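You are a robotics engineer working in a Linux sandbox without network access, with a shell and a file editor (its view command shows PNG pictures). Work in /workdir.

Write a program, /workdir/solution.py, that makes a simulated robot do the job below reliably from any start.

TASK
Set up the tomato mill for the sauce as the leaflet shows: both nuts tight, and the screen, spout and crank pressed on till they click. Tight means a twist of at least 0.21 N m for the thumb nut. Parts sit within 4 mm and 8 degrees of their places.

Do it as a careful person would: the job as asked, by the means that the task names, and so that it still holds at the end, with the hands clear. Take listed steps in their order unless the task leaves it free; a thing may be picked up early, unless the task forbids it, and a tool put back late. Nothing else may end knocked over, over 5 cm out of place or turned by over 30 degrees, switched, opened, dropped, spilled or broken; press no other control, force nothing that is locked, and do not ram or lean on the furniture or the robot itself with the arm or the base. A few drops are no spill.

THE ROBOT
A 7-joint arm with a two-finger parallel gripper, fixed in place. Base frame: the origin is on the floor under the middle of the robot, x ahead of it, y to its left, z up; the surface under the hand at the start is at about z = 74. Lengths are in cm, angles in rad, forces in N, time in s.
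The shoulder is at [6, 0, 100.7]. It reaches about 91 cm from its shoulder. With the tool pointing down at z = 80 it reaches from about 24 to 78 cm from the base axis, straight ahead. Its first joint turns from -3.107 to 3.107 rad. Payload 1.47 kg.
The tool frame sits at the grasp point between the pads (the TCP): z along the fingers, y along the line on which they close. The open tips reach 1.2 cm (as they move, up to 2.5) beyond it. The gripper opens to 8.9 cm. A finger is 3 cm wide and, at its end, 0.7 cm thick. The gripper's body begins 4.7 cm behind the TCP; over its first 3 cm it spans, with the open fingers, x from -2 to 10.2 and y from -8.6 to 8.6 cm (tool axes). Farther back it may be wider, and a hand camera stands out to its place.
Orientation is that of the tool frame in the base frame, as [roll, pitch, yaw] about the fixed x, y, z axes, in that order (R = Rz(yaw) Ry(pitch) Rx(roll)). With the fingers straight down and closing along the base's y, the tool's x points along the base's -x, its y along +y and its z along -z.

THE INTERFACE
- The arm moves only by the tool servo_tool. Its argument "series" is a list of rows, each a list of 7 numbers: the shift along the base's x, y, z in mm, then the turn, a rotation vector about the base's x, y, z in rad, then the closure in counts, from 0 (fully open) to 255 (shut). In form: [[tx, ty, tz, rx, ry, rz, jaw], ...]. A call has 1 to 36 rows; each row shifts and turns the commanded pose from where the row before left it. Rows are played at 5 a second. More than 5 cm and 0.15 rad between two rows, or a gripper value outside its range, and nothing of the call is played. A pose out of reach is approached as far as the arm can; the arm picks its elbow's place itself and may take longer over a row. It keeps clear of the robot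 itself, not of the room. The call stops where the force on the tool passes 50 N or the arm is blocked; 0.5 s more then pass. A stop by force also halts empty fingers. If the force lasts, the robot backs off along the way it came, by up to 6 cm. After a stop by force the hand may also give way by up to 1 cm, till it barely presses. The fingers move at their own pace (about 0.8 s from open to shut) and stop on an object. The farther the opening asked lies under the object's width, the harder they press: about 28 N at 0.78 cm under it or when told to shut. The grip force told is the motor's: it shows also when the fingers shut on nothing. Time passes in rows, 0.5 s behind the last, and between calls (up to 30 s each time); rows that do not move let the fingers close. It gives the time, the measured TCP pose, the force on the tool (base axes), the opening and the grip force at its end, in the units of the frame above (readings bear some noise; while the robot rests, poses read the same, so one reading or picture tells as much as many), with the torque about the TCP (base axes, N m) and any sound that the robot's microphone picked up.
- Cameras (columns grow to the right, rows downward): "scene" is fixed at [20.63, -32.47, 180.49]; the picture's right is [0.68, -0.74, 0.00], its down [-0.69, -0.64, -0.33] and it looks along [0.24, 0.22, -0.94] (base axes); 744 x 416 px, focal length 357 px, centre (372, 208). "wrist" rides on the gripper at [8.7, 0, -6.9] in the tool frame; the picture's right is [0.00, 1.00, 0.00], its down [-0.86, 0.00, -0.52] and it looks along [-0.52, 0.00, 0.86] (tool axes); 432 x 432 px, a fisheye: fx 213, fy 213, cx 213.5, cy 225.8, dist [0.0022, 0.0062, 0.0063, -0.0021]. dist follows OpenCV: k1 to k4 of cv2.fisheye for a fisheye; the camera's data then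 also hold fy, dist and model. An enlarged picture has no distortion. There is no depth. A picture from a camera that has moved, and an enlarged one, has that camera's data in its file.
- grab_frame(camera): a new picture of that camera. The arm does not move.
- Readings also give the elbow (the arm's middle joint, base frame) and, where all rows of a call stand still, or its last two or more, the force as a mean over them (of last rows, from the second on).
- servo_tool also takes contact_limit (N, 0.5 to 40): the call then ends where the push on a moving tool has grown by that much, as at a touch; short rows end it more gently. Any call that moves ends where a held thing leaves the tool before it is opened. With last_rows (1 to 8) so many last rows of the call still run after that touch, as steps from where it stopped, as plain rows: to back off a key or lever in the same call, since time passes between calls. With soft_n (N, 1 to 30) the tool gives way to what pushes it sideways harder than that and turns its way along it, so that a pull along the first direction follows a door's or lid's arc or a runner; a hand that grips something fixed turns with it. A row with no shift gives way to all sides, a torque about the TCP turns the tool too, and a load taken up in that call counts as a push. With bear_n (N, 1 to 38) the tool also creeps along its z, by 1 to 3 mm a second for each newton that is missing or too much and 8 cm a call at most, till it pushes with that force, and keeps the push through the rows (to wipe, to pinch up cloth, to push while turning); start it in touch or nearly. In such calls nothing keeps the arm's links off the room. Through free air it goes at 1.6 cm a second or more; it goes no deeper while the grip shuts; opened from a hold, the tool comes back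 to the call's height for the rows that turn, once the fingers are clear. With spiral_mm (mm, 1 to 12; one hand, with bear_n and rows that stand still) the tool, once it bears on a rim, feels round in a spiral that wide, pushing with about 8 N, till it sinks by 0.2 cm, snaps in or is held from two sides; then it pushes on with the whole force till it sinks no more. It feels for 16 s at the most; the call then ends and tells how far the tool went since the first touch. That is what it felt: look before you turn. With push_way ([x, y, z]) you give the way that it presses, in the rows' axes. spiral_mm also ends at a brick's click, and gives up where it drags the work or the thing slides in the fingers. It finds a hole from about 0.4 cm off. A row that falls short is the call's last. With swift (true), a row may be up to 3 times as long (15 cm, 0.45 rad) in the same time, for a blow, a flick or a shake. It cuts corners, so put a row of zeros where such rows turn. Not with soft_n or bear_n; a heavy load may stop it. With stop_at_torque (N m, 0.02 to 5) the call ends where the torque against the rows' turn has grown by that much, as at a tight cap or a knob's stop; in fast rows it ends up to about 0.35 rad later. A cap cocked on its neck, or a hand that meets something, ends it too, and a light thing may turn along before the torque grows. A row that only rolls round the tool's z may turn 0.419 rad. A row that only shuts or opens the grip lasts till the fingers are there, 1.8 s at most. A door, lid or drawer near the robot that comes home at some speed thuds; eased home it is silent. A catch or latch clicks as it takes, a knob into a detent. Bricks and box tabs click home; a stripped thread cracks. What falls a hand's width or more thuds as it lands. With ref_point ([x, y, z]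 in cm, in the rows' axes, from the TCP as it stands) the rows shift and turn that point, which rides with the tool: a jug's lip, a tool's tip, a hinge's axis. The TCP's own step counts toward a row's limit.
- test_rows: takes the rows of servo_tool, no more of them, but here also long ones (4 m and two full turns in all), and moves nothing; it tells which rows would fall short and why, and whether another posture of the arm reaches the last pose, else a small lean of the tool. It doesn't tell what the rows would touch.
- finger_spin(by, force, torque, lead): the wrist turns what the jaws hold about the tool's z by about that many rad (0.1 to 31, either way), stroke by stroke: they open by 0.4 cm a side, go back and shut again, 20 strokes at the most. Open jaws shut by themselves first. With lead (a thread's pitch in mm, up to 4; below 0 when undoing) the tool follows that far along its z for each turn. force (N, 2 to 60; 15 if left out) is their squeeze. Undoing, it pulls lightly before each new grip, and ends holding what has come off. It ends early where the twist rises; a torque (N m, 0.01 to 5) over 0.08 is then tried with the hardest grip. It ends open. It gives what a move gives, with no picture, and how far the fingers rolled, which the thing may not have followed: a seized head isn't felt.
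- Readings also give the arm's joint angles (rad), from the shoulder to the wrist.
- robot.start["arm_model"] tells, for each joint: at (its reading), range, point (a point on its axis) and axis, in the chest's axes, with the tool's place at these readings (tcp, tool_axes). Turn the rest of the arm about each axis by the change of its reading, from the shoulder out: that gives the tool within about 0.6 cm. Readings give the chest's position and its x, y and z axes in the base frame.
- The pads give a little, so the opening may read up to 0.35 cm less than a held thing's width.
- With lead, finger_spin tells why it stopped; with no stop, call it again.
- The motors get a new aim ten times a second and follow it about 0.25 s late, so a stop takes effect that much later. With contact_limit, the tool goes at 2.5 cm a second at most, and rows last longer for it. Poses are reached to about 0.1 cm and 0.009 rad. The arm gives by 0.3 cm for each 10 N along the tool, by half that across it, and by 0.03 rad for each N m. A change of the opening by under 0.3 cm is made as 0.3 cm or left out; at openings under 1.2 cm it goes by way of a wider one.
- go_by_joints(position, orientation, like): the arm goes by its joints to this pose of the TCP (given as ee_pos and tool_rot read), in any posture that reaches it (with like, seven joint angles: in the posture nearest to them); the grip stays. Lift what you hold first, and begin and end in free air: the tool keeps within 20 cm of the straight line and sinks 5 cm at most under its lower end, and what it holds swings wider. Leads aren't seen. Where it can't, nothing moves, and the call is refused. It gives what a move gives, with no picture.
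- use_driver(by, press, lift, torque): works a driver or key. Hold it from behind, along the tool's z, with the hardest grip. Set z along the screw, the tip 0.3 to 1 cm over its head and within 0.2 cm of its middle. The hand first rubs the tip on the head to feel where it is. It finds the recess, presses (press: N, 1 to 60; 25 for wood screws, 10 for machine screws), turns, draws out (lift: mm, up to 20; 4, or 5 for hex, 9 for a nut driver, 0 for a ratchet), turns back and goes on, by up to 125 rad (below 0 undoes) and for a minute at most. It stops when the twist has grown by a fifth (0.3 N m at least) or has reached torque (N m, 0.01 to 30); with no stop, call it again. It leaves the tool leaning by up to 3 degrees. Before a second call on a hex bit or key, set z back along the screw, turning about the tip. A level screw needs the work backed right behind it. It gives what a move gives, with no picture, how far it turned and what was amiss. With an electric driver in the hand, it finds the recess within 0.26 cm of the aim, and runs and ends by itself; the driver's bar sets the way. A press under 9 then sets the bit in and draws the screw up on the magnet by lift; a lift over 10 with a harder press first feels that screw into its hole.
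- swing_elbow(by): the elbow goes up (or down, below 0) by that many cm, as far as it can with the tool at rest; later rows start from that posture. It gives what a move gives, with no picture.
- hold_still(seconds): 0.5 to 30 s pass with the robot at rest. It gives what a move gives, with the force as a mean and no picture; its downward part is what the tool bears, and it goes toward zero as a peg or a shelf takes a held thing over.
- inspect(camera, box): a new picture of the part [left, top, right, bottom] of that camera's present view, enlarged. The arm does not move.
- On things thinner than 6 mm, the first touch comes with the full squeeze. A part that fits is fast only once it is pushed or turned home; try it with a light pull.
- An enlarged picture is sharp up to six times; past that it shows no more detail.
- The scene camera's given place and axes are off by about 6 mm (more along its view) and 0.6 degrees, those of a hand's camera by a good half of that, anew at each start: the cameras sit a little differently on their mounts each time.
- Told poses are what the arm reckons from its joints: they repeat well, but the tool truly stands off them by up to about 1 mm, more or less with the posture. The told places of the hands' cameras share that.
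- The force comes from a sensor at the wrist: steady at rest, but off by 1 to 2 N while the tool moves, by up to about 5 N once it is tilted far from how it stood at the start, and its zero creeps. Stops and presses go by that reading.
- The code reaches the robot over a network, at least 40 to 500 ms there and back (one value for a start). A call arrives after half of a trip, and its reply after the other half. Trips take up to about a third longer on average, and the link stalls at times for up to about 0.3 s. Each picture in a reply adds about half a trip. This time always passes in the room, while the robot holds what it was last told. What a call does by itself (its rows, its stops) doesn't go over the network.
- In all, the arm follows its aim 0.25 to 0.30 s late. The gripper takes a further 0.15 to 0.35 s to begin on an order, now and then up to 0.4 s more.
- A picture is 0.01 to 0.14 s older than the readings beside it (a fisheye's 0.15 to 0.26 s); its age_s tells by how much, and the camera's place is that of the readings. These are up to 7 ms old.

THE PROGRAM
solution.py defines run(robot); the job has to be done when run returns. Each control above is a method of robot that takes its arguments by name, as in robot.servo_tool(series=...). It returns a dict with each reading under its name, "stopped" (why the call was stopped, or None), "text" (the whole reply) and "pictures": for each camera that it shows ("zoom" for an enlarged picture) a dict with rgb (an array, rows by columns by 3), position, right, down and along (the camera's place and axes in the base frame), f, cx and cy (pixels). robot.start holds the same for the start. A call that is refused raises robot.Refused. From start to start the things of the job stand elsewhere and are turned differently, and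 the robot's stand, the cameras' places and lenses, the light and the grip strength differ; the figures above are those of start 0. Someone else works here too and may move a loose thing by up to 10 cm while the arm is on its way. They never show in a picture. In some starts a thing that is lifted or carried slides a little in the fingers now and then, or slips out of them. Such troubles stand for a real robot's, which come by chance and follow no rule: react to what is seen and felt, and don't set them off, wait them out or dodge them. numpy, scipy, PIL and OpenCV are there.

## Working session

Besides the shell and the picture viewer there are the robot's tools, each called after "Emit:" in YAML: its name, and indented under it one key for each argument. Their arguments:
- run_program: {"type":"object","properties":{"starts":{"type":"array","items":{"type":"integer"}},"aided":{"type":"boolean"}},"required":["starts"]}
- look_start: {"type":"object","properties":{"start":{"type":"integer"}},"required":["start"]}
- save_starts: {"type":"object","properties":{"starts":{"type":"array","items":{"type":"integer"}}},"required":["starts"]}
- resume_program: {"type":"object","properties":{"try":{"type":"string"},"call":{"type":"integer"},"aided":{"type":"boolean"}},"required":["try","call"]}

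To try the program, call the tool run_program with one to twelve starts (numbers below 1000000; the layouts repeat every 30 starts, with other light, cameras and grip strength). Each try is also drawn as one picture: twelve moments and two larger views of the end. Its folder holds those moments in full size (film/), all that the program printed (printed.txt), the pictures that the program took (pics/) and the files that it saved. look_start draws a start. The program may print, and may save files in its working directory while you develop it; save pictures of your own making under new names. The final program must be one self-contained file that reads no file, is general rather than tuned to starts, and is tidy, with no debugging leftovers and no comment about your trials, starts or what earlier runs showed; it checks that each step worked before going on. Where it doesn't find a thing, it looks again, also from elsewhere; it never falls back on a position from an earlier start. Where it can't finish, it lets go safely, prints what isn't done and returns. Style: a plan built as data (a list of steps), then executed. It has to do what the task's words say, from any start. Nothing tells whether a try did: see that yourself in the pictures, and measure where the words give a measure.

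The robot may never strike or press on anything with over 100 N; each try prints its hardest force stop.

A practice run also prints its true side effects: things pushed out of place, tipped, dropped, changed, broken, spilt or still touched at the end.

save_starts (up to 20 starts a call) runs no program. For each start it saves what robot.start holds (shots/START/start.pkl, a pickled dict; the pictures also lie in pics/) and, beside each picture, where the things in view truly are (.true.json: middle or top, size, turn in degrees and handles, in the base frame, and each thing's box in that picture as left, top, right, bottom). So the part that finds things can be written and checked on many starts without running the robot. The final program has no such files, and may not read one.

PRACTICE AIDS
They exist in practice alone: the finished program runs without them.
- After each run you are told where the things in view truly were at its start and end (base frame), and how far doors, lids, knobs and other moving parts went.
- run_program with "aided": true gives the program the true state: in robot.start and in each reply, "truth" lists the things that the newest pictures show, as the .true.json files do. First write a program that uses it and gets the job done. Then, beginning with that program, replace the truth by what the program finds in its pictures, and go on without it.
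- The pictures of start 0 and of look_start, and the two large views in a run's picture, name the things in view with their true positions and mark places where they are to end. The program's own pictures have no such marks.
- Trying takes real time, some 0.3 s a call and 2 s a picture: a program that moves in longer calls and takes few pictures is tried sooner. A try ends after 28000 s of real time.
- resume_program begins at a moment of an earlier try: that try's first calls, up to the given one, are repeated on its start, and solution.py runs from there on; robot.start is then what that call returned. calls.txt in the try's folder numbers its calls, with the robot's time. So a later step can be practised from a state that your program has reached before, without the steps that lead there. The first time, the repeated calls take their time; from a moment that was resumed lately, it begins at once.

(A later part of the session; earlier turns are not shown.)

```bash
cd /workdir/dev; cat src/8_work*
```

```text
# ---------------------------------------------------------------- the work

STROKE, NUT_OPENING, TIGHT = 0.92, 3.55, 0.31
HARDEST_PUSH, PUSH_IN_GRIP, BRAKE = 42.0, 18.0, 16.0
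LET_FALL = 0.45


@dataclass(eq=False)
class Step:
    """Puts a part at `seat` in its parent's frame, along `way`, from `run` cm off; at `sight` cm it is aimed afresh.
    The fingers take it on till `stop` cm from the seat and must get it `within` so many, then press with `push`.
    What is left to do then is for `finish`. A part that `locks` has to click or get tight."""
    part: str
    parent: str
    seat: tuple
    way: np.ndarray
    run: float
    sight: float
    stop: float = -0.4
    within: float = 0.25
    push: float = 0.0
    finish: object = None
    locks: bool = False


class Handler:
    """Picks a step's part up, measures it and lays it down.
    `drift` is how the mill is seen to stand off its place from the present stance."""

    def __init__(self, bench, step):
        self.bench, self.arm, self.camera, self.step = bench, bench.arm, bench.camera, step
        self.name, self.kind = step.part, kind_of(step.part)
        self.drift, self.stances = np.eye(4), {}

    def fail(self, words):
        raise Trouble(words.format(self.name), self.name)

    @property
    def seat(self):
        return self.drift @ self.bench.poses[self.step.parent] @ frame(self.step.seat)

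    @property
    def way(self):
        return self.seat[:3, :3] @ self.step.way

    @property
    def part(self):
        return self.arm.tool @ self.bench.in_hand if self.bench.held == self.name else self.drift @ self.bench.poses[self.name]

    @property
    def left(self):
        """How far the part still is from its seat, along the way."""
        return (self.seat[:3, 3] - self.part[:3, 3]) @ self.way

    @property
    def astray(self):
        """How far the part is off the line that leads to its seat."""
        return np.linalg.norm(cross(self.seat[:3, 3] - self.part[:3, 3], self.way))

    @property
    def at_mill(self):
        return self.step.parent in self.bench.mill and self.astray < 2 and -1 < self.left < self.step.run

    def points(self, kind, pose):
        return carry(pose, SKINS[kind][::3])

    def lined_up(self, pose, target):
        """The target pose, spun about the part's own axis so as to be nearest to `pose`."""
        if self.kind not in SPINS:
            return target
        have, want = pose[:3, :3] @ SPINS[self.kind], target[:3, :3] @ SPINS[self.kind]
        return frame(target[:3, 3], turn(unit(cross(have, want) + 1e-12) * np.arccos(np.clip(have @ want, -1, 1))) @ pose[:3, :3])

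    def tools_for(self, pose, in_hand):
        """The tool poses that hold the part in that pose or in one as good."""
        return [spin @ inverse(in_hand) for spin in spins_of(self.kind, pose, in_hand[2, :3])]

    def placing(self, in_hand, width, cloud):
        """The best stance for seating the part as it lies in the hand."""
        step, bench = self.step, self.bench
        paths = [[shifted(tool, -self.way * distance) for distance in (step.run, step.sight, max(step.stop, 0))]
                 for tool in self.tools_for(self.seat, in_hand)]
        mark = self.seat[:3, 3] - self.way
        return best_stance(bench, paths, width + 0.8, cloud,
                           drawback=lambda path: 2.0 * (self.kind == "nut" and bench.hides(mark, path[1])))

    def seating(self, grip):
        """The best stance for seating the part in that grip, with the loose parts left aside."""
        if grip not in self.stances:
            self.stances[grip] = self.placing(inverse(grip.tool), grip.width, self.bench.cloud([self.name, *self.bench.loose]))
        return self.stances[grip]

    def lays(self, in_hand, width, look):
        """Whether the part, held so, can be let go in that way on the bare table or just over it."""
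        return any(lean_of(tool) < 1.05 and hand_room(tool, width, np.empty((0, 3))) > 0.08
                   for tool in self.tools_for(shifted(look.rest, (TABLE + LET_FALL) * EZ), in_hand))

    def choose(self, pose, look=None):
        """The best grip for picking the part up from that pose and seating it, or else laying it down in the given way,
        with the stance for picking."""
        best, least = None, np.inf
        cloud = np.vstack([self.bench.cloud([self.name]), carry(pose, SKINS[self.kind])])
        for grip in sorted(GRIPS[self.kind], key=lambda grip: grip.cost):
            paths = map(approach, self.tools_for(pose, inverse(grip.tool)))
            pick = best_stance(self.bench, paths, grip.opening, cloud, least - grip.cost)
            if pick and (self.lays(inverse(grip.tool), grip.opening, look) if look else self.seating(grip)):
                cost = grip.cost + pick.cost + (0.0 if look else self.seating(grip).cost)
                if cost < least:
                    best, least = (grip, pick), cost
        return best

    def handy(self, pose):
        """Whether the part can be seated from that pose or, if that is not a usual one, be set right."""
        usual = LOOKS[self.kind][0]
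        return self.choose(pose, None if self.step.parent in self.bench.mill and pose[2, :3] @ usual.rest[2, :3] > 0.99 else usual)

    def blocks(self, grip, name, pose, room=1.2):
        """Whether the hand or the part, on their way to the seat, would come near that other thing in that pose."""
        points, path = self.points(kind_of(name), pose), self.seating(grip).path
        tree = cKDTree(points)
        return any(hand_room(tool, grip.opening, points) < room
                   or tree.query(self.points(self.kind, tool @ inverse(grip.tool)))[0].min() < room
                   for tool in (*path, shifted(path[0], 4 * EZ), backed(path[-1], 4)))

    def pick(self):
        """Takes the part in a grip for seating it. What is in the way is set aside; a part that cannot be reached
        in such a grip is first laid down where it can."""
        bench = self.bench
        for _ in range(4):
            choice = self.choose(bench.poses[self.name])
            if not choice:
                self.move(self.handy)
                continue
            blockers = [name for name in bench.loose if name != self.name and self.blocks(choice[0], name, bench.poses[name])]
            if not blockers:
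                return self.take(*choice)
            Handler(bench, STEPS[blockers[0]]).move(lambda pose: not self.blocks(choice[0], blockers[0], pose, 3.0))
        self.fail("the way for the {} cannot be cleared")

    def spot(self):
        """Measures the part where it lies."""
        bench, pose = self.bench, self.bench.poses[self.name]
        match = bench.match(self.name, [pose], [self.camera.zoom(self.points(self.kind, pose), 1.2)],
                            (0.5, 0.5, 0.04, 0.01, 0.01, 0.04), (0.6, 0.35, 0.2, 0.1, 0.06))
        if match.share < 0.4:
            self.fail("the {} is not where it was")
        bench.poses[self.name] = match.pose

    def take(self, grip, stance):
        bench, arm = self.bench, self.arm
        bench.open_up(grip.opening, stance.path[:2])
        bench.travel(stance.path[0], stance.postures[0])
        arm.rest()
        tool = stance.path[-1]
        for stand_off in (4.5, 0.0):
            self.spot()
            tool = self.lined_up(tool @ inverse(grip.tool), bench.poses[self.name]) @ grip.tool
            if not stand_off:
                arm.jaws(grip.opening)
            if not arm.line(backed(tool, stand_off), 0.5, contact_limit=5) and np.linalg.norm((arm.tool - tool)[:3, 3]) > 0.3:
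                self.fail("the hand met something on its way to the {}")
        arm.jaws(0)
        if abs(arm.width - grip.width) > 0.5:
            self.fail("the {} is not between the fingers")
        out = (self.left - self.step.run) * self.way if self.name in bench.mill else 6 * unit(EZ - tool[:3, 2])
        bench.held, bench.held_width, bench.in_hand = self.name, grip.width, inverse(arm.tool) @ bench.poses[self.name]
        bench.moved.add(self.name)
        bench.mill.discard(self.name)
        if not arm.line(shifted(tool, out), 0.5, contact_limit=15) and bench.holding:
            arm.line(tool, 0.5, contact_limit=4)
            bench.held = None
            self.fail("the {} did not come along")
        self.feel()

    def feel(self):
        if not self.bench.holding:
            self.fail("the {} has slipped out of the fingers")

    def measure_held(self):
        """Finds the part in the fingers, where it may have slid down or swung. Tells how far that has taken it
        off its line, which is without end if it is not seen."""
        bench, tool, before = self.bench, self.arm.tool, self.points(self.kind, self.part)
        self.feel()
        picture, screens = self.camera.zoom(before, 1.0), bench.bodies([self.name])
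        pads = tool @ frame((0, 0, 1.2), turn(EY * np.arctan2(-tool[2, 0], -tool[2, 2])))
        small = self.kind in ("nut", "bush")

        def match(pose):
            return fit(bench.group(self.name), pose, [picture], (0.05 if small else 0.2, 0.1, 0.2, 0.01, 0.02 if small else 0.06, 0.01),
                       pads, (0.4, 0.25, 0.15, 0.08, 0.06), screens)

        best = match(self.part)
        for good, aside, count in ((0.66, (0,), 4), (0.45, (-0.6, 0, 0.6), 7)):
            if best.share < good:
                moves = product(aside, np.arange(count) * 0.45, (0,) if small else (0, 0.12, -0.12))
                guesses = (pads @ frame((x, 0, z), turn(EY * swing)) @ inverse(pads) @ self.part for x, z, swing in moves)
                best = max(best, match(max(map(match, guesses), key=share_of).pose), key=share_of)
        if best.share < 0.4:
            return np.inf
        bench.in_hand = inverse(tool) @ best.pose
        return np.linalg.norm(np.cross(self.points(self.kind, self.part) - before, self.way), axis=1).max()

    def move(self, suits):
        choices = (self.choose(self.bench.poses[self.name], look) for look in LOOKS[self.kind])
        self.take(*next(filter(None, choices), None) or self.fail("no grip on the {} is in reach"))
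        self.lay_down(suits)

    def free_places(self, suits):
        """Poses on the bare table that suit, the nearest first, each with the stance for laying the held part there."""
        bench, arm = self.bench, self.arm
        cloud = bench.cloud([self.name])
        tree, shoulder = cKDTree(cloud[:, :2]), arm.chain.shoulder
        places = sorted(patch(shoulder, 68, 4.0), key=lambda place: apart(place, self.part[:3, 3]) + 2 * abs(apart(place, shoulder) - 48))
        looks = [look for look in LOOKS[self.kind] if self.lays(bench.in_hand, arm.width + 1, look)]
        for look, place in product(looks, places):
            for yaw in np.arange(12 if look.yaws > 1 else 1) * np.pi / 6:
                pose = upright(*place[:2], TABLE, yaw) @ look.rest
                outline = self.points(self.kind, pose)[::4]
                if not bench.in_area(outline, 6).all() or tree.query(outline[:, :2], distance_upper_bound=4)[0].min() < 3:
                    continue
                tools = self.tools_for(shifted(pose, LET_FALL * EZ), bench.in_hand)
                stance = best_stance(bench, map(approach, tools), arm.width + 1, cloud, 8.0)
                if stance and suits(pose):
                    yield pose, stance
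                    break

    def lay_down(self, suits):
        """Lays the held part on a free place, one that suits if there is any."""
        bench, arm = self.bench, self.arm
        for pose, stance in islice(chain(self.free_places(suits), self.free_places(lambda pose: True)), 0, 9, 3):
            bench.travel(stance.path[0], stance.postures[0])
            arm.rest()
            self.measure_held()
            tool = self.lined_up(self.part, pose) @ inverse(bench.in_hand)
            arm.line(shifted(tool, 3 * EZ), 0.5, contact_limit=4) and arm.line(shifted(tool, -0.4 * EZ), 0.2, contact_limit=3)
            self.feel()
            if self.part[2, 3] - pose[2, 3] < 1.2:
                bench.poses[self.name], bench.held = self.lined_up(self.part, frame((*self.part[:2, 3], pose[2, 3]), pose[:3, :3])), None
                log('PARKED', self.name, pose_str(pose))  #DBG
                return self.open_and_withdraw()
            arm.line(stance.path[0])
        self.fail("there is no free place for the {}")

    def open_and_withdraw(self):
        self.arm.jaws(self.arm.width + 1.0)
        self.withdraw()

    def withdraw(self):
        arm = self.arm
        arm.line(backed(arm.aim, 4.0), 1.0)
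        if arm.chain.solve(backed(arm.aim, 4.0), arm.joints) is not None:
            arm.line(backed(arm.aim, 4.0))

    def back_out(self):
        """Takes the held part off the mill, if it has got there."""
        if self.at_mill:
            self.arm.line(shifted(self.arm.aim, (self.left - self.step.run) * self.way), 0.5, contact_limit=25)

    def recover(self):
        """Frees the hand after a trouble and finds out where the part is now."""
        bench = self.bench
        if bench.holding:
            self.back_out()
            return self.lay_down(self.handy)
        place = middle_of(self.name, self.part) if bench.held else None
        bench.held = None
        self.open_and_withdraw()
        bench.open_up(self.arm.width)
        self.find(place)

    def find(self, place=None):
        bench = self.bench
        line = [shifted(self.seat, -distance * self.way) for distance in np.arange(0, self.step.run, 1.2)]
        bench.mill.discard(self.name)
        look_again(bench, self.name, place, line if self.step.parent in bench.mill else ())
        if self.at_mill:
            bench.mill.add(self.name)


class Fitter(Handler):
    """Carries out one step."""

    def __init__(self, bench, step):
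        super().__init__(bench, step)
        self.idle, self.clicks, self.tight = np.zeros(3), bench.arm.clicks, False

    @property
    def push(self):
        return (self.idle - self.arm.force) @ self.way

    @property
    def locked(self):
        return self.tight or self.arm.clicks > self.clicks

    @property
    def done(self):
        return (max(abs(self.left), self.astray) < 0.3 and angle_between(self.part, self.lined_up(self.part, self.seat)) < 0.13
                and (self.locked or not self.step.locks))

    def attempt(self):
        """Does what is still to do. A part that does not go home is taken off for a fresh start."""
        if self.name not in self.bench.mill:
            self.pick()
            self.bring()
            self.enter()
            self.press(self.step.push)
            self.release()
            self.open_and_withdraw()
            self.check()
        if not self.done and self.step.finish and self.astray < 0.8:
            self.step.finish(self)
            self.check()
        if not self.done:
            if not self.locked:
                self.take_off()
            self.fail("the {} did not go home")

    def review(self):
        """Looks once more whether the part is still in its place."""
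< truncated lines 320-332 >
...bench = self.bench
        names = [name for name in sorted(bench.mill) if name != self.name and (name != "base" or self.step.parent == "base")]
        members = [(kind_of(name), bench.poses[name]) for name in names]
        points = np.vstack([self.points(*member) for member in members])
        picture = self.camera.zoom(points[np.linalg.norm(points - self.seat[:3, 3], axis=1) < 10])
        match = fit(members, self.drift, [picture], (0.08, 0.08, 0.05, 0.002, 0.002, 0.003), frame(self.seat[:3, 3]),
                    (0.25, 0.15, 0.08, 0.06), [*bench.bodies([self.name, *names]), (self.kind, self.part)])
        if match.share > 0.35:
            self.drift = match.pose

    def sight(self):
        """Measures the held part and its seat from where the hand stands."""
        self.arm.rest()
        if self.measure_held() == np.inf:
            self.fail("the {} is not seen in the hand")
        self.measure_mill()

    def bring(self):
        bench, arm, step = self.bench, self.arm, self.step
        stance = self.placing(bench.in_hand, arm.width, bench.cloud([self.name]))
        if stance is None:
            self.fail("the {} cannot be brought to its seat in this grip")
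        bench.travel(stance.path[0], stance.postures[0])
        self.sight()
        if step.run > step.sight:
            arm.line(self.aim_at(step.run))
            if not arm.line(self.aim_at(step.sight), 0.5, contact_limit=6):
                self.fail("the {} met something before its seat")
            self.sight()
        arm.line(self.aim_at(step.sight))
        self.idle, self.clicks = arm.force, arm.clicks

    def slide(self, distance, force):
        """Goes on along the way till the part is that far from its seat or the force has grown so much."""
        return self.arm.line(shifted(self.arm.aim, (self.left - distance) * self.way), 0.2, contact_limit=force)

    def enter(self):
        """Slides the part on. One that has shifted in the fingers is aimed afresh; where it bears on a rim,
        the hand feels round for the hole."""
        arm, step = self.arm, self.step
        for _ in range(4):
            self.slide(step.stop, 5)
            if self.locked:
                return
            if self.measure_held() > 0.3:
                log('REAIM')  #DBG
                arm.line(shifted(arm.aim, (self.left - step.sight) * self.way), 0.5)
                self.sight()
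                arm.line(self.aim_at(step.sight))
            elif self.left < step.within:
                return
            else:
                arm.play([np.zeros(6)] * 3, bear_n=8, spiral_mm=4, push_way=self.way.tolist())
                arm.aim = shifted(arm.tool, max(self.push, 0) / 20 * self.way)
                self.ease()
        self.fail("the {} does not go in")

    def press(self, force):
        """Pushes along the way, a little harder each time, till a click is heard or the force is reached."""
        arm = self.arm
        if force:
            for _ in range(20):
                if self.locked or self.push > force or self.left < -0.5 or not arm.line(shifted(arm.aim, 0.2 * self.way)):
                    break
            self.ease()

    def ease(self):
        """Takes the push off."""
        arm = self.arm
        arm.line(shifted(arm.aim, min((arm.tool - arm.aim)[:3, 3] @ self.way, 0) * self.way), 0.5)

    def release(self):
        """Books the part as lying on the mill's line, as far along as the hand has brought it."""
        pose = self.lined_up(self.part, shifted(self.seat, -max(self.left, 0) * self.way))
        self.bench.poses[self.name], self.bench.held = inverse(self.drift) @ pose, None
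        self.bench.mill.add(self.name)
        self.drift = np.eye(4)

    def check(self):
        """Measures where the part sits on the mill."""
        bench = self.bench
        bench.open_up(self.arm.width)
        self.measure_mill()
        level = abs(upright(0, 0, 0, -heading(self.part))[:3, :3] @ self.way)
        match = bench.match(self.name, [self.part], [self.camera.zoom(self.points(self.kind, self.part))],
                            np.r_[0.08 + 0.2 * level, 0.02, 0.03, 0.01], (0.4, 0.25, 0.15, 0.08, 0.06))
        bench.poses[self.name], self.drift = inverse(self.drift) @ match.pose, np.eye(4)
        log('CHECK', self.name, match.share, twist_of(inverse(self.seat) @ self.part)[:3]); truth_log(bench, self.name, match.pose)  #DBG
        if match.share < (0.33 if self.kind in ("crank", "pusher", "nut") else 0.5):
            self.fail("the {} is not seen in its place")

    def take_off(self):
        self.move(self.handy)
        if self.kind == "crank":
            Fitter(self.bench, STEPS["worm"]).draw_back()

    def shove(self, force):
        """Pushes the part home by its outer end, with the side of the shut fingers."""
        bench, arm = self.bench, self.arm
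        core = SKINS[self.kind][np.hypot(*SKINS[self.kind][:, 1:].T) < 1.5]
        reach = (core @ -self.step.way).max() + FINGER_BREADTH / 2
        below = -0.7 if self.kind == "bush" else 1.7
        paths = []
        for roll, back in product(LEANS, (0, np.pi)):
            axes = turn(EX * roll) @ DOWN @ turn(EZ * back)
            tool = self.seat @ frame(-(self.left + reach + 0.7) * self.step.way + (below - tip_reach(0)) * axes[:, 2], axes)
            paths.append([backed(tool, 6), shifted(tool, self.left * self.way), tool])
        stance = best_stance(bench, paths, 0, bench.cloud([self.name]), drawback=lambda path: float(path[0][:3, 0] @ self.way > 0))
        self.reach_in(stance, 0)
        self.idle = arm.force
        bench.held, bench.in_hand = self.name, inverse(shifted(stance.path[-1], 0.7 * self.way)) @ self.part
        self.slide(-1.0, min(force, 8))
        self.press(force)
        self.release()
        arm.line(shifted(arm.aim, -0.8 * self.way))
        self.withdraw()

    def reach_in(self, stance, width):
        """Takes the empty hand, with that opening, into the stance."""
        if stance is None:
            self.fail("the {} is out of reach")
        self.arm.jaws(width)
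        self.bench.travel(stance.path[0], stance.postures[0])
        if not self.arm.line(stance.path[-1], 0.5, contact_limit=5):
            self.fail("the hand met something on its way to the {}")

    def push_in(self):
        self.shove(7)

    def click_on(self):
        self.shove(HARDEST_PUSH)

    def draw_back(self):
        """Draws the worm against its stop by the end of its shaft."""
        bench, arm = self.bench, self.arm
        bush = carry(inverse(self.seat), bench.poses["bush"][:3, 3])
        paths = [approach(self.seat @ grip.tool) for grip in grips((bush[0] - 0.9 - FINGER_BREADTH / 2, 0, 0), 1.0, (0.7,), rolls=LEANS)]
        stance = best_stance(bench, paths, 2.5, bench.cloud())
        self.reach_in(stance, 2.5)
        arm.jaws(0)
        arm.line(shifted(arm.aim, 1.8 * self.way), 0.2, contact_limit=4)
        self.ease()
        self.open_and_withdraw()

    def pinch_on(self):
        """For the crank. The worm would give way to a plain push, so one fingertip bears on the bush and brakes
        the shaft, while the other closes on the hub."""
        bench, arm = self.bench, self.arm
        bush = carry(inverse(self.seat), bench.poses["bush"][:3, 3])
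        toe, slant = np.array([bush[0] - 0.25, 0, 0]), turn(EY * -0.25)
        home = (toe[0] + 2.0) / slant[0, 0]

        def pose(width, roll, side):
            axes = turn(EX * roll) @ slant @ DOWN @ turn(EZ * side)
            return self.seat @ frame(toe + turn(EX * roll) @ (1.1 * EZ - width / 2 * slant[:, 0]) - tip_reach(width) * axes[:, 2], axes)

        widths = home + max(self.left, 0) + np.arange(0.7, -0.8, -0.32)
        options = {(roll, side): [backed(pose(widths[0], roll, side), distance) for distance in (6, 0.8)]
                   for roll, side in product(LEANS, (np.pi / 2, -np.pi / 2))}
        stance = best_stance(bench, options.values(), widths[0], bench.cloud())
        self.reach_in(stance, widths[0])
        arm.rest()
        choice = next(key for key, path in options.items() if path is stance.path)
        idle, down = arm.force, self.seat[:3, :3] @ turn(EX * choice[0]) @ -EZ
        arm.line(pose(widths[0], *choice), 0.3, contact_limit=5)
        for _ in range(8):
            missing = BRAKE - (idle - arm.force) @ down
            if missing < 2:
                break
            arm.line(shifted(arm.aim, min(missing / 50, 0.3) * down))
        load = (arm.aim - pose(widths[0], *choice))[:3, 3] + 0.3 * self.way
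        for width in widths[1:]:
            arm.set_jaws(width)
            arm.line(shifted(pose(width, *choice), load))
            arm.rest()
            log('x', width - home, arm.width - home, (arm.force - idle) @ self.seat[:3, :3], carry(inverse(self.seat), carry(arm.tool, [(0, s * arm.width / 2, tip_reach(arm.width)) for s in (-1, 1)])).round(2).tolist(), self.locked)  #DBG
            if self.locked:
                break
        arm.line(shifted(arm.aim, -0.3 * self.way))
        arm.line(shifted(pose(width, *choice), -0.3 * down - 0.3 * self.way))
        self.withdraw()
        bench.poses[self.name] = self.seat

    def tighten(self):
        """Winds the nut down in strokes that keep clear of the housing, and draws it tight."""
        bench, arm = self.bench, self.arm
        options = []
        for yaw in (np.pi / 2, -np.pi / 2):
            middle = self.seat @ frame((0.7 + tip_reach(2.7)) * EZ, turn(EZ * yaw) @ DOWN)
            postures = arm.chain.follow([backed(middle, 7), rolled(middle, -STROKE / 2), rolled(middle, STROKE / 2)])
            if postures:
                options.append((abs(postures[0][6]), middle, postures[0]))
        if not options:
            self.fail("the {} is out of reach")
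        _, middle, posture = min(options, key=lambda option: option[0])
        bench.travel(backed(middle, 7), posture)
        arm.set_jaws(NUT_OPENING + 0.4)
        if not (arm.line(backed(middle, 3)) and arm.line(middle, 0.3, contact_limit=5)):
            self.fail("the hand met something on its way to the {}")
        arm.jaws(0)
        for _ in range(30):
            if arm.width < NUT_OPENING - 0.4:
                middle = shifted(middle, 0.6 * (arm.tool - middle)[:3, 3] @ arm.tool[:3, 1] * arm.tool[:3, 1])
            arm.jaws(NUT_OPENING)
            arm.line(rolled(middle, STROKE / 2))
            self.tight = not all(arm.strokes(4, STROKE, NUT_OPENING, 0.15) for _ in range(3)) and self.draw_tight(middle)
            if self.tight:
                bench.poses[self.name] = self.seat
                break
        arm.jaws(NUT_OPENING)
        arm.line(middle)
        self.withdraw()

    def draw_tight(self, middle):
        """One slow stroke, which ends once the twist stays high; tells whether it did."""
        arm, twists = self.arm, [0.0, 0.0]
        arm.jaws(NUT_OPENING)
        arm.line(rolled(middle, -STROKE / 2))
        arm.jaws(0)
        for roll in np.linspace(-0.45, 0.5, 20) * STROKE:
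            arm.line(rolled(middle, roll))
            twists.append(-arm.torque @ middle[:3, 2])
            tight = np.median(twists[-3:]) > TIGHT
            if tight or (len(twists) > 7 and max(twists) < 0.1):
                break
        log('TWIST', np.round(twists[-5:], 2), tight)  #DBG
        return tight


PLAN = [
    Step("bowl", "base", (8.7, 0, 1.4), -EZ, 2.5, 2.5),
    Step("cup", "base", (18.3, 0, 1.4), -EZ, 2.5, 2.5),
    Step("housing", "base", (0, 0, 12.55), -EZ, 4.0, 4.0),
    Step("far nut", "base", (0, 5.8, 9.68), -EZ, 5.0, 2.3, 0.1, 0.95, finish=Fitter.tighten, locks=True),
    Step("near nut", "base", (0, -5.8, 9.68), -EZ, 5.0, 2.3, 0.1, 0.95, finish=Fitter.tighten, locks=True),
    Step("worm", "housing", (-3.2, 0, 0), -EX, 15.8, 8.5, 5.1, 5.4, finish=Fitter.push_in),
    Step("screen", "housing", (2.8, 0, 0), -EX, 12.4, 2.3, -0.3, 0.8, PUSH_IN_GRIP, Fitter.click_on, True),
    Step("spout", "screen", (11.2, 0, 0), -EX, 3.0, 3.0, -0.3, 0.8, PUSH_IN_GRIP, Fitter.click_on, True),
    Step("bush", "housing", (-7.05, 0, 0), EX, 5.0, 5.0, finish=Fitter.push_in),
    Step("crank", "housing", (-8.2, 0, 0), EX, 3.0, 3.0, 0.1, 0.8, finish=Fitter.pinch_on, locks=True),
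    Step("hopper", "housing", (0, 0, 3.72), -EZ, 3.3, 3.3, within=0.3),
    Step("pusher", "hopper", (0, 0, -0.6), -EZ, 9.5, 3.6),
]
STEPS = {step.part: step for step in PLAN}
TO_FIND = ["hopper", "rack", "bowl", "cup", "rest", "housing", "pusher", "far nut", "near nut"]
TO_REVIEW = ["bowl", "cup", "spout", "screen", "crank"]


def carry_out(fitter, action):
    """Does the action; after a trouble, finds out how things stand and goes on from there."""
    bench, name = fitter.bench, None
    for count in range(7):
        try:
            if name:
                bench.arm.rest()
                fitter.drift, fitter.stances = np.eye(4), {}
                Handler(bench, STEPS[bench.held or name]).recover()
            if count == 3:
                for other in bench.loose:
                    look_again(bench, other)
            return (fitter.attempt if name else action)()
        except (Trouble, bench.arm.robot.Refused) as trouble:
            print(f"{fitter.name}: {trouble}")
            log('TROUBLE', trouble); bench.arm.rest(); snap(bench, f'trouble{bench.arm.robot.n}'); save_state(bench, f't{bench.arm.robot.n}')  #DBG
            name = trouble.part if getattr(trouble, "part", None) in STEPS else fitter.name
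    raise Hopeless(f"the {fitter.name} could not be fitted")


def give_up(bench):
    """Lays down what the hand holds and takes the hand away."""
    arm = bench.arm
    with suppress(Trouble, arm.robot.Refused):
        if bench.holding:
            handler = Handler(bench, STEPS[bench.held])
            handler.back_out()
            handler.lay_down(lambda pose: True)
    with suppress(arm.robot.Refused):
        if bench.holding:
            arm.line(shifted(arm.aim, (TABLE - arm.aim[2, 3]) * EZ), 0.5, contact_limit=4)
        arm.jaws(arm.width + 1.0)
        arm.line(backed(arm.aim, 6.0), 0.5, contact_limit=8)


def run(robot):
    robot = Spy(robot)  #DBG
    bench, fitters, undone = Bench(robot), {}, [step.part for step in PLAN]
    try:
        find_base(bench)
        survey(bench, TO_FIND)
        for step in PLAN:
            save_state(bench, PLAN.index(step)); log('== step', step.part)  #DBG
            fitter = fitters[step.part] = Fitter(bench, step)
            carry_out(fitter, fitter.attempt)
            undone.remove(step.part)
        save_state(bench, 12); log('== review')  #DBG
        for name in TO_REVIEW:
            undone.append(name)
            carry_out(fitters[name], fitters[name].review)
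            undone.remove(name)
        log('ALL DONE')  #DBG
        print("The mill is set up.")
    except (Hopeless, Trouble, robot.Refused) as trouble:
        give_up(bench)
        print(f"Stopped: {trouble}. Not done: {', '.join(undone)}.")
```

```bash
cd /workdir/dev; sed -n 316,336p src/8_work.py; cat src/3_see.py
```

```text
            self.fail("the {} did not go home")

    def review(self):
        """Looks once more whether the part is still in its place."""
        bench, middle = self.bench, middle_of(self.name, self.seat)
        if bench.visit(bench.vantage(middle, distance, bench.azimuth(middle) + side, -0.1)
                       for distance, side in product((28, 34), (2.4, -2.4, 1.2, -1.2))):
            self.check()
            self.attempt()

    def aim_at(self, distance):
        """The tool pose that holds the part that far from its seat."""
        return shifted(self.lined_up(self.part, self.seat), -distance * self.way) @ inverse(self.bench.in_hand)

    def measure_mill(self):
        """Takes a picture of the seat's surroundings and finds the drift in it."""
        bench = self.bench
        names = [name for name in sorted(bench.mill) if name != self.name and (name != "base" or self.step.parent == "base")]
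        members = [(kind_of(name), bench.poses[name]) for name in names]
        points = np.vstack([self.points(*member) for member in members])
        picture = self.camera.zoom(points[np.linalg.norm(points - self.seat[:3, 3], axis=1) < 10])
# ---------------------------------------------------------------- seeing

class Picture:
    """A picture with its camera's pose; `hand` is the hand's shape and pose."""

    def __init__(self, data, pose, hand):
        self.rgb = data["rgb"].astype(np.float32)
        self.pose = pose
        self.dist = data.get("dist") if data.get("model") == "fisheye" else None
        self.focus = np.array([data["f"], data.get("fy", data["f"])])
        self.centre = np.array([data["cx"], data["cy"]]) - 0.4 * (self.dist is not None)
        self.size = np.array(self.rgb.shape[1::-1])
        self.hand = hand
        self.cache = {}

    @property
    def eye(self):
        return self.pose[:3, 3]

    def project(self, points):
        """Pixels of points in the base frame; those behind the camera land far outside."""
        local = (points - self.eye) @ self.pose[:3, :3]
        flat = local[..., :2] / np.maximum(local[..., 2:], 1e-3)
        if self.dist is not None:
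            r = np.maximum(np.linalg.norm(flat, axis=-1, keepdims=True), 1e-9)
            angle = np.arctan(r)
            flat = flat / r * angle * np.polyval([*self.dist[::-1], 1], angle ** 2)
        return flat * self.focus + self.centre

    def taken_from(self, pose):
        other = copy(self)
        other.pose = pose
        return other

    def holds(self, pixels, margin=3):
        return ((pixels > margin) & (pixels < self.size - 1 - margin)).all(-1)

    def shows(self, points):
        """Whole pixels (rows, columns) of far points, and which of them are in view beside the hand."""
        if "free" not in self.cache:
            free = np.ones(self.rgb.shape[:2], np.uint8)
            shape, tool = self.hand
            for low, high in shape.blocks:
                corners = carry(tool, list(product(*np.linspace(low - 0.1, high + 0.1, 5).T)))
                corners = corners[(corners - self.eye) @ self.pose[:3, 2] > 1]
                if len(corners):
                    cv2.fillConvexPoly(free, cv2.convexHull(self.project(corners).astype(np.int32)), 0)
            v, u = np.indices(free.shape)
            lit = self.dist is None or np.hypot(u - self.centre[0], v - self.centre[1]) < 1.1 * self.focus[0]
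            self.cache["free"] = (free > 0) & lit
        pixels = self.project(points)
        inside = self.holds(pixels)
        u, v = np.moveaxis(np.round(pixels * inside[..., None]).astype(int), -1, 0)
        return v, u, inside & self.cache["free"][v, u]

    def scale(self, point):
        """Pixels to the cm near that point."""
        u, v = across(unit(point - self.eye))
        a, b = self.project(point + 0.01 * np.array([u, v])) - self.project(point)
        return 100 * np.sqrt(abs(a[0] * b[1] - a[1] * b[0]))

    def blurred(self, sigma):
        key = "blur", round(max(sigma, 0.7) * 3) / 3
        if key not in self.cache:
            self.cache[key] = cv2.GaussianBlur(self.rgb, (0, 0), key[1])
        return self.cache[key]

    def edge_map(self, sigma):
        """For eight directions, how surely an edge runs across that direction near each pixel."""
        key = "edges", round(2 * np.log2(max(sigma, 0.7))) / 2
        if key not in self.cache:
            sigma = 2 ** key[1]
            image = self.blurred(0.6 * sigma)
            gx, gy = (cv2.Sobel(image, -1, *d, ksize=1) * max(1, 0.5 * sigma) / 2 for d in ((1, 0), (0, 1)))
            light = image.mean(2) + 25
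            maps = np.array([contrast(gx * np.cos(a) + gy * np.sin(a)) / light for a in np.arange(8) * np.pi / 8])
            maps = sureness(np.maximum(maps - 1.5 * np.roll(maps, 4, 0), 0)).astype(np.float32)
            self.cache[key] = np.array([cv2.GaussianBlur(m, (0, 0), 0.5 * sigma) - 0.6 * cv2.GaussianBlur(m, (0, 0), 4 * sigma)
                                        for m in maps])
        return self.cache[key]

    def outline(self, bodies, gap, screens=(), hand=True):
        """The edge points of (kind, pose) bodies that nothing hides, and their normals in the picture."""
        points, tangents = [], []
        for body in bodies:
            kind, pose = body
            p, t = SHAPES[kind].edges(carry(inverse(pose), self.eye), gap)
            p, t = carry(pose, p), t @ pose[:3, :3].T
            covers = [(SHAPES[other[0]], other[1], 0.0) for other in (*bodies, *screens) if other is not body]
            seen = np.ones(len(p), bool)
            for shape, place, margin in covers + [(*self.hand, 0.1)] * hand:
                back = inverse(place)
                seen[seen] = ~shape.hides(carry(back, p[seen]), carry(back, self.eye), margin)
            points.append(p[seen])
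            tangents.append(t[seen])
        points, tangents = np.vstack(points), np.vstack(tangents)
        along = unit(self.project(points + 0.01 * tangents) - self.project(points) + 1e-9)
        return points, along[:, ::-1] * (-1, 1)

    def edge_offsets(self, pixels, normals, reach):
        """The four strongest edges along each normal: how far off they lie and how sure they are."""
        image = self.blurred(reach / 12)
        steps = np.arange(-np.ceil(reach) - 1, np.ceil(reach) + 1.1, 0.5)
        strip = 0
        for side in (-2, 0, 2):
            at = ((pixels + side * normals[:, ::-1] * (1, -1))[:, None] + steps[:, None] * normals[:, None]).astype(np.float32)
            strip = strip + cv2.remap(image, at, None, cv2.INTER_LINEAR, borderMode=cv2.BORDER_REPLICATE) / 3
        slope = contrast(strip[:, 2:] - strip[:, :-2])
        before, here, after = slope[:, :-2], slope[:, 1:-1], slope[:, 2:]
        peak = (here > before) & (here >= after)
        offsets = steps[2:-2] + peak * 0.25 * (after - before) / np.maximum(2 * here - before - after, 1e-6)
        strength = peak * here / (strip[:, 2:-2].mean(2) + 25)
        best = np.argsort(-strength, 1)[:, :4]
        return np.take_along_axis(offsets, best, 1), sureness(np.take_along_axis(strength, best, 1))


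def contrast(change):
    """The size of a change of colour, with hue counting more than brightness."""
    grey = change.mean(-1)
    return np.sqrt(grey ** 2 + 6 * ((change - grey[..., None]) ** 2).mean(-1))


def sureness(strength):
    return strength ** 2 / (strength ** 2 + 0.04 ** 2)


@dataclass
class Match:
    """A fitted pose, the share of its edges that were met, and the camera's correction."""
    pose: np.ndarray
    share: float
    fix: np.ndarray


def share_of(match):
    return match.share


def fit(members, pose, pictures, slack, pivot=None, reaches=(0.3, 0.15, 0.08), screens=(), camera_slack=(0,) * 6):
    """Moves a rigid group of (kind, pose in the group) until its edges lie on those of the pictures.

    `slack` tells how far it may shift along and turn about the axes of `pivot`; with `camera_slack`
    the camera's mounting is fitted too.
    """
    pivot = frame(pose[:3, 3]) if pivot is None else pivot
    slack = np.r_[slack, camera_slack]
    free = np.flatnonzero(slack)
    x, share = np.zeros(12), 0.0

    def motion(values):
        return pivot @ twist(values[:6]) @ inverse(pivot)

    for reach in reaches:
        rows, offsets, weights, widths, trust = [], [], [], [], []
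        bodies = [(kind, motion(x) @ pose @ place) for kind, place in members]
        for picture in pictures:
            view = picture.taken_from(picture.pose @ twist(x[6:]))
            scale = view.scale(pivot[:3, 3])
            points, normals = view.outline(bodies, max(5 / scale, 0.1), screens)
            pixels = view.project(points)
            inside = view.holds(pixels)
            if inside.sum() < 8:
                continue
            points, normals, pixels = carry(inverse(motion(x)), points[inside]), normals[inside], pixels[inside]
            nudged = [picture.taken_from(picture.pose @ twist(near[6:])).project(carry(motion(near), points))
                      for near in x + 1e-3 * np.eye(12)[free]]
            rows.append(((nudged - pixels) * normals).sum(2).T / 1e-3)
            width = np.clip(reach * scale, 2.5, 30)
            o, w = view.edge_offsets(pixels, normals, width)
            offsets.append(o)
            weights.append(w)
            widths.append(np.full((len(o), 1), width))
            trust.append(np.full((len(o), 1), min(1.0, 16 / len(o)) / max(0.5, 0.02 * scale) ** 2))
        if not rows:
            return Match(pose, 0.0, np.eye(4))
        rows, offsets, weights, widths, trust = map(np.vstack, (rows, offsets, weights, widths, trust))
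        step, prior = np.zeros(len(free)), 1 / slack[free] ** 2
        for narrow in (0.6, 0.5, 0.4, 0.3, 0.3, 0.25):
            sigma = np.maximum(widths * narrow, 0.9)
            belief = weights * np.exp(-0.5 * ((offsets - (rows @ step)[:, None]) / sigma) ** 2)
            share = belief.max(1).mean()
            belief *= trust / (belief.sum(1, keepdims=True) + 0.15)
            step = np.linalg.solve(rows.T @ (rows * belief.sum(1, keepdims=True)) + np.diag(prior),
                                   rows.T @ (belief * offsets).sum(1) - prior * x[free])
        x[free] += step
    return Match(motion(x) @ pose, share, twist(x[6:]))


def scan(members, poses, shifts, pictures, grain, screens=(), count=90):
    """Edge scores, rows for the poses of a group and columns for shifts of them."""
    scores = np.zeros((len(poses), len(shifts)))
    middle = shifts.mean(0)
    length = sum(SHAPES[kind].length for kind, _ in members)
    for i, pose in enumerate(poses):
        total, seen = 0.0, 0.0
        bodies = [(kind, shifted(pose, middle) @ place) for kind, place in members]
        for picture in pictures:
            points, normals = picture.outline(bodies, length / count / 1.6, screens, hand=False)
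            bins = np.round(np.arctan2(normals[:, 1], normals[:, 0]) * 8 / np.pi).astype(int) % 8
            v, u, inside = picture.shows(points + (shifts - middle)[:, None])
            total = total + (picture.edge_map(grain * picture.scale(bodies[0][1][:3, 3]))[bins, v, u] * inside).sum(1)
            seen = seen + inside.sum(1)
        scores[i] = total / np.maximum(seen, 0.5 * count)
    return scores


def patch(centre, radius, step):
    """Level shifts on a grid that fill a disc."""
    line = np.arange(-(radius // step), radius // step + 1) * step
    grid = np.stack(np.meshgrid(line, line, [0.0]), -1).reshape(-1, 3)
    return grid[np.linalg.norm(grid, axis=1) <= radius + 1e-6] + (centre[0], centre[1], 0)


def spun(pose, angle, about=None):
    """The pose turned round the vertical through its origin or through that point."""
    pivot = frame(pose[:3, 3] if about is None else about)
    return pivot @ upright(0, 0, 0, angle) @ inverse(pivot) @ pose


def tints(picture):
    """Log brightness, red over green and green over blue, all measured against the table top."""
    if "tints" not in picture.cache:
        log = np.log(picture.blurred(1.0) + 6)
        values = np.dstack([log.mean(2), log[..., 0] - log[..., 1], log[..., 1] - log[..., 2]])
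        top = patch(picture.eye, 45, 1.5) + TABLE * EZ
        v, u, inside = picture.shows(top[np.hypot(top[:, 0], top[:, 1]) > 42])
        sample = values[v[inside], u[inside]] if inside.sum() > 30 else values.reshape(-1, 3)
        warm = sample[:, 1] + sample[:, 2]
        picture.cache["tints"] = values - np.median(sample[(warm >= np.percentile(warm, 40)) & (warm <= np.percentile(warm, 85))], 0)
    return picture.cache["tints"]


TINTS = {
    "white": lambda light, red, yellow: (light > 0.0) & (red + yellow < -0.25),
    "grey": lambda light, red, yellow: (light > -0.7) & (red + yellow < -0.2),
    "black": lambda light, red, yellow: (light < -0.15) & (red + yellow < -0.2),
    "steel": lambda light, red, yellow: red + yellow < -0.2,
    "brass": lambda light, red, yellow: yellow - red > 0.25,
    "beech": lambda light, red, yellow: (light > -0.1) & (red < -0.02) & (yellow > -0.2),
    "red": lambda light, red, yellow: red > 0.3,
}


def tinted(pictures, points, tint):
    """For each point, the share of its views that show the tint."""
    hits, views = 0.0, 0.0
    for picture in pictures:
        v, u, inside = picture.shows(points)
        hits = hits + (TINTS[tint](*np.moveaxis(tints(picture)[v, u], -1, 0)) & inside)
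        views = views + inside
    return hits / np.maximum(views, 1)


def ring(r, z, count=6):
    a = np.arange(count) * 2 * np.pi / count
    return np.column_stack([r * np.cos(a), r * np.sin(a), np.full(count, z)])


def spine(axis, first, last):
    return np.outer(np.linspace(first, last, 5), axis)


def lying(near, far, axis=EX):
    """The pose of a turned part that rests on two (along, radius) points of its profile."""
    along, radius = np.add(near, far) / 2
    slope = np.arctan2(near[1] - far[1], far[0] - near[0])
    return frame(axes=turn(EY * slope)) @ frame((-along, 0, radius), turn(cross(axis, EX) * np.pi / 2))


@dataclass
class Look:
    """A way for a thing to rest on the table, and how to search for it: by its tint at some of its points,
    with that grain and in so many headings."""
    rest: np.ndarray
    tint: str
    spots: np.ndarray
    grain: float
    yaws: int = 1


STANDING = np.eye(4)
X_UP, X_DOWN, Z_DOWN = turn(EY * -np.pi / 2), turn(EY * np.pi / 2), turn(EY * np.pi)
# The usual way comes first, the one farthest from it last.
LOOKS = {
    "base": [Look(frame((-9, 0, 0)), "white", np.array([(x, y, 1.2) for x in (8, 13, 19) for y in (-4, 0, 4)]), 0.7, 90)],
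    "housing": [Look(frame((0, 0, 3.5)), "grey", np.array([(x, y, -2.9) for x in (-1.5, 1.5) for y in (-6.6, -5, 5, 6.6)]), 0.4, 60)],
    "rack": [Look(STANDING, "red", np.array([(x, 4.55, 5.5) for x in (-4, -2, 0, 2, 4, 6)]), 0.6, 90),
             Look(STANDING, "beech", np.array([(x, y, 0.65) for x in (-11, -4, 4, 11) for y in (1, 7)]), 0.6, 90)],
    "rest": [Look(STANDING, "beech", np.array([(-7, 3, 0.65), (-4, 3, 0.65), (-4, 0.5, 0.65), (4, 3, 0.65), (4, -3, 0.65),
                                               (7, -3, 0.65), (7, 3, 0.65)]), 0.5, 72)],
    "bowl": [Look(STANDING, "grey", ring(2.0, 4.9), 0.3)],
    "cup": [Look(STANDING, "grey", ring(1.2, 4.9), 0.25), Look(lying((1.6, 2.8), (4.96, 2.8), EZ), "steel", spine(EZ, 1, 4), 0.3, 36),
            Look(frame((0, 0, 4.96), Z_DOWN), "steel", ring(1.2, 0), 0.25)],
    "hopper": [Look(STANDING, "white", ring(4.0, 7.0), 0.3), Look(lying((0, 2), (5.55, 6), EZ), "steel", ring(3.0, 5.0), 0.4, 48)],
    "pusher": [Look(STANDING, "beech", np.vstack([ring(1.6, 3.0), ring(0.4, 10.8, 3)]), 0.25),
               Look(lying((3, 2.1), (10.3, 1.22), EZ), "beech", spine(EZ, 1, 10), 0.3, 60)],
    "nut": [Look(STANDING, "black", ring(0.8, 2.0), 0.2), Look(lying((0.7, 1.3), (1.8, 1.3), EZ), "black", ring(0.6, 1.2), 0.2, 24),
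            Look(frame((0, 0, 2), Z_DOWN), "black", ring(0.9, 0.5), 0.2)],
    "worm": [Look(lying((0, 2.33), (8, 2.33)), "red", spine(EX, 1, 14), 0.4, 72)],
    "screen": [Look(lying((1.6, 3.4), (12.4, 1.39)), "steel", spine(EX, 1, 11), 0.35, 60)],
    "spout": [Look(lying((0, 1.8), (4.2, 1.8)), "white", spine(EX, 1.3, 3.8), 0.25, 36),
              Look(frame(axes=X_UP), "steel", ring(1.3, 4.2) @ X_UP, 0.25),
              Look(frame((0, 0, 4.2), X_DOWN), "steel", ring(1.3, -0.5) @ X_DOWN, 0.25)],
    "bush": [Look(lying((-0.75, 1.1), (0.75, 1.1)), "brass", spine(EX, -0.5, 0.5), 0.2, 18),
             Look(frame((0, 0, 0.75), X_DOWN), "brass", ring(0.85, 0.75) @ X_DOWN, 0.2)],
    "crank": [Look(frame((3, 3.5, 1.2), turn(EX * -1.556)), "steel", spine(EX, -1.7, -0.3), 0.3, 60)],
}


def seek(look, members, centre, radius, allowed, pictures, most=4):
    """The best distinct poses, with their scores, for a thing that rests at an allowed place round the centre."""
    step, middle = 1.1 * look.grain, inverse(look.rest)[:3, 3]
    line = np.arange(-(radius // step), radius // step + 1) * step
    grid = np.stack(np.meshgrid(line + centre[0], line + centre[1], [0.0], indexing="ij"), -1)[:, :, 0]
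    open_ground, heights = allowed(grid), carry(look.rest, look.spots)[:, 2].round(1)
    layers = {z: tinted(pictures, grid + (TABLE + z) * EZ, look.tint) for z in set(heights)}
    tiles = np.add.outer(1000 * (np.arange(len(line)) // 22), np.arange(len(line)) // 22)
    leads = []
    for yaw in np.arange(look.yaws) * 2 * np.pi / look.yaws:
        stand = upright(0, 0, TABLE, yaw) @ look.rest
        offsets = np.round(carry(stand, look.spots)[:, :2] / step).astype(int)
        colour = open_ground * np.mean([np.roll(layers[z], -offset, (0, 1)) for z, offset in zip(heights, offsets)], 0)
        good = colour > 0.4
        leads += [(colour[chosen], stand, grid[chosen]) for chosen in (good & (tiles == tile) for tile in np.unique(tiles[good]))]
    found = []
    for colour, stand, places in leads:
        scores = scan(members, [stand], places, pictures, look.grain)[0] * (0.5 + 0.5 * colour)
        found.append((scores.max(), shifted(stand, places[scores.argmax()])))
    best = []
    for score, pose in sorted(found, key=lambda item: -item[0]):
        if len(best) < most and all(apart(carry(pose, middle), carry(other, middle)) > 2 or angle_between(pose, other) > 0.5
                                    for _, other in best):
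            best.append((score, pose))
    return best
```

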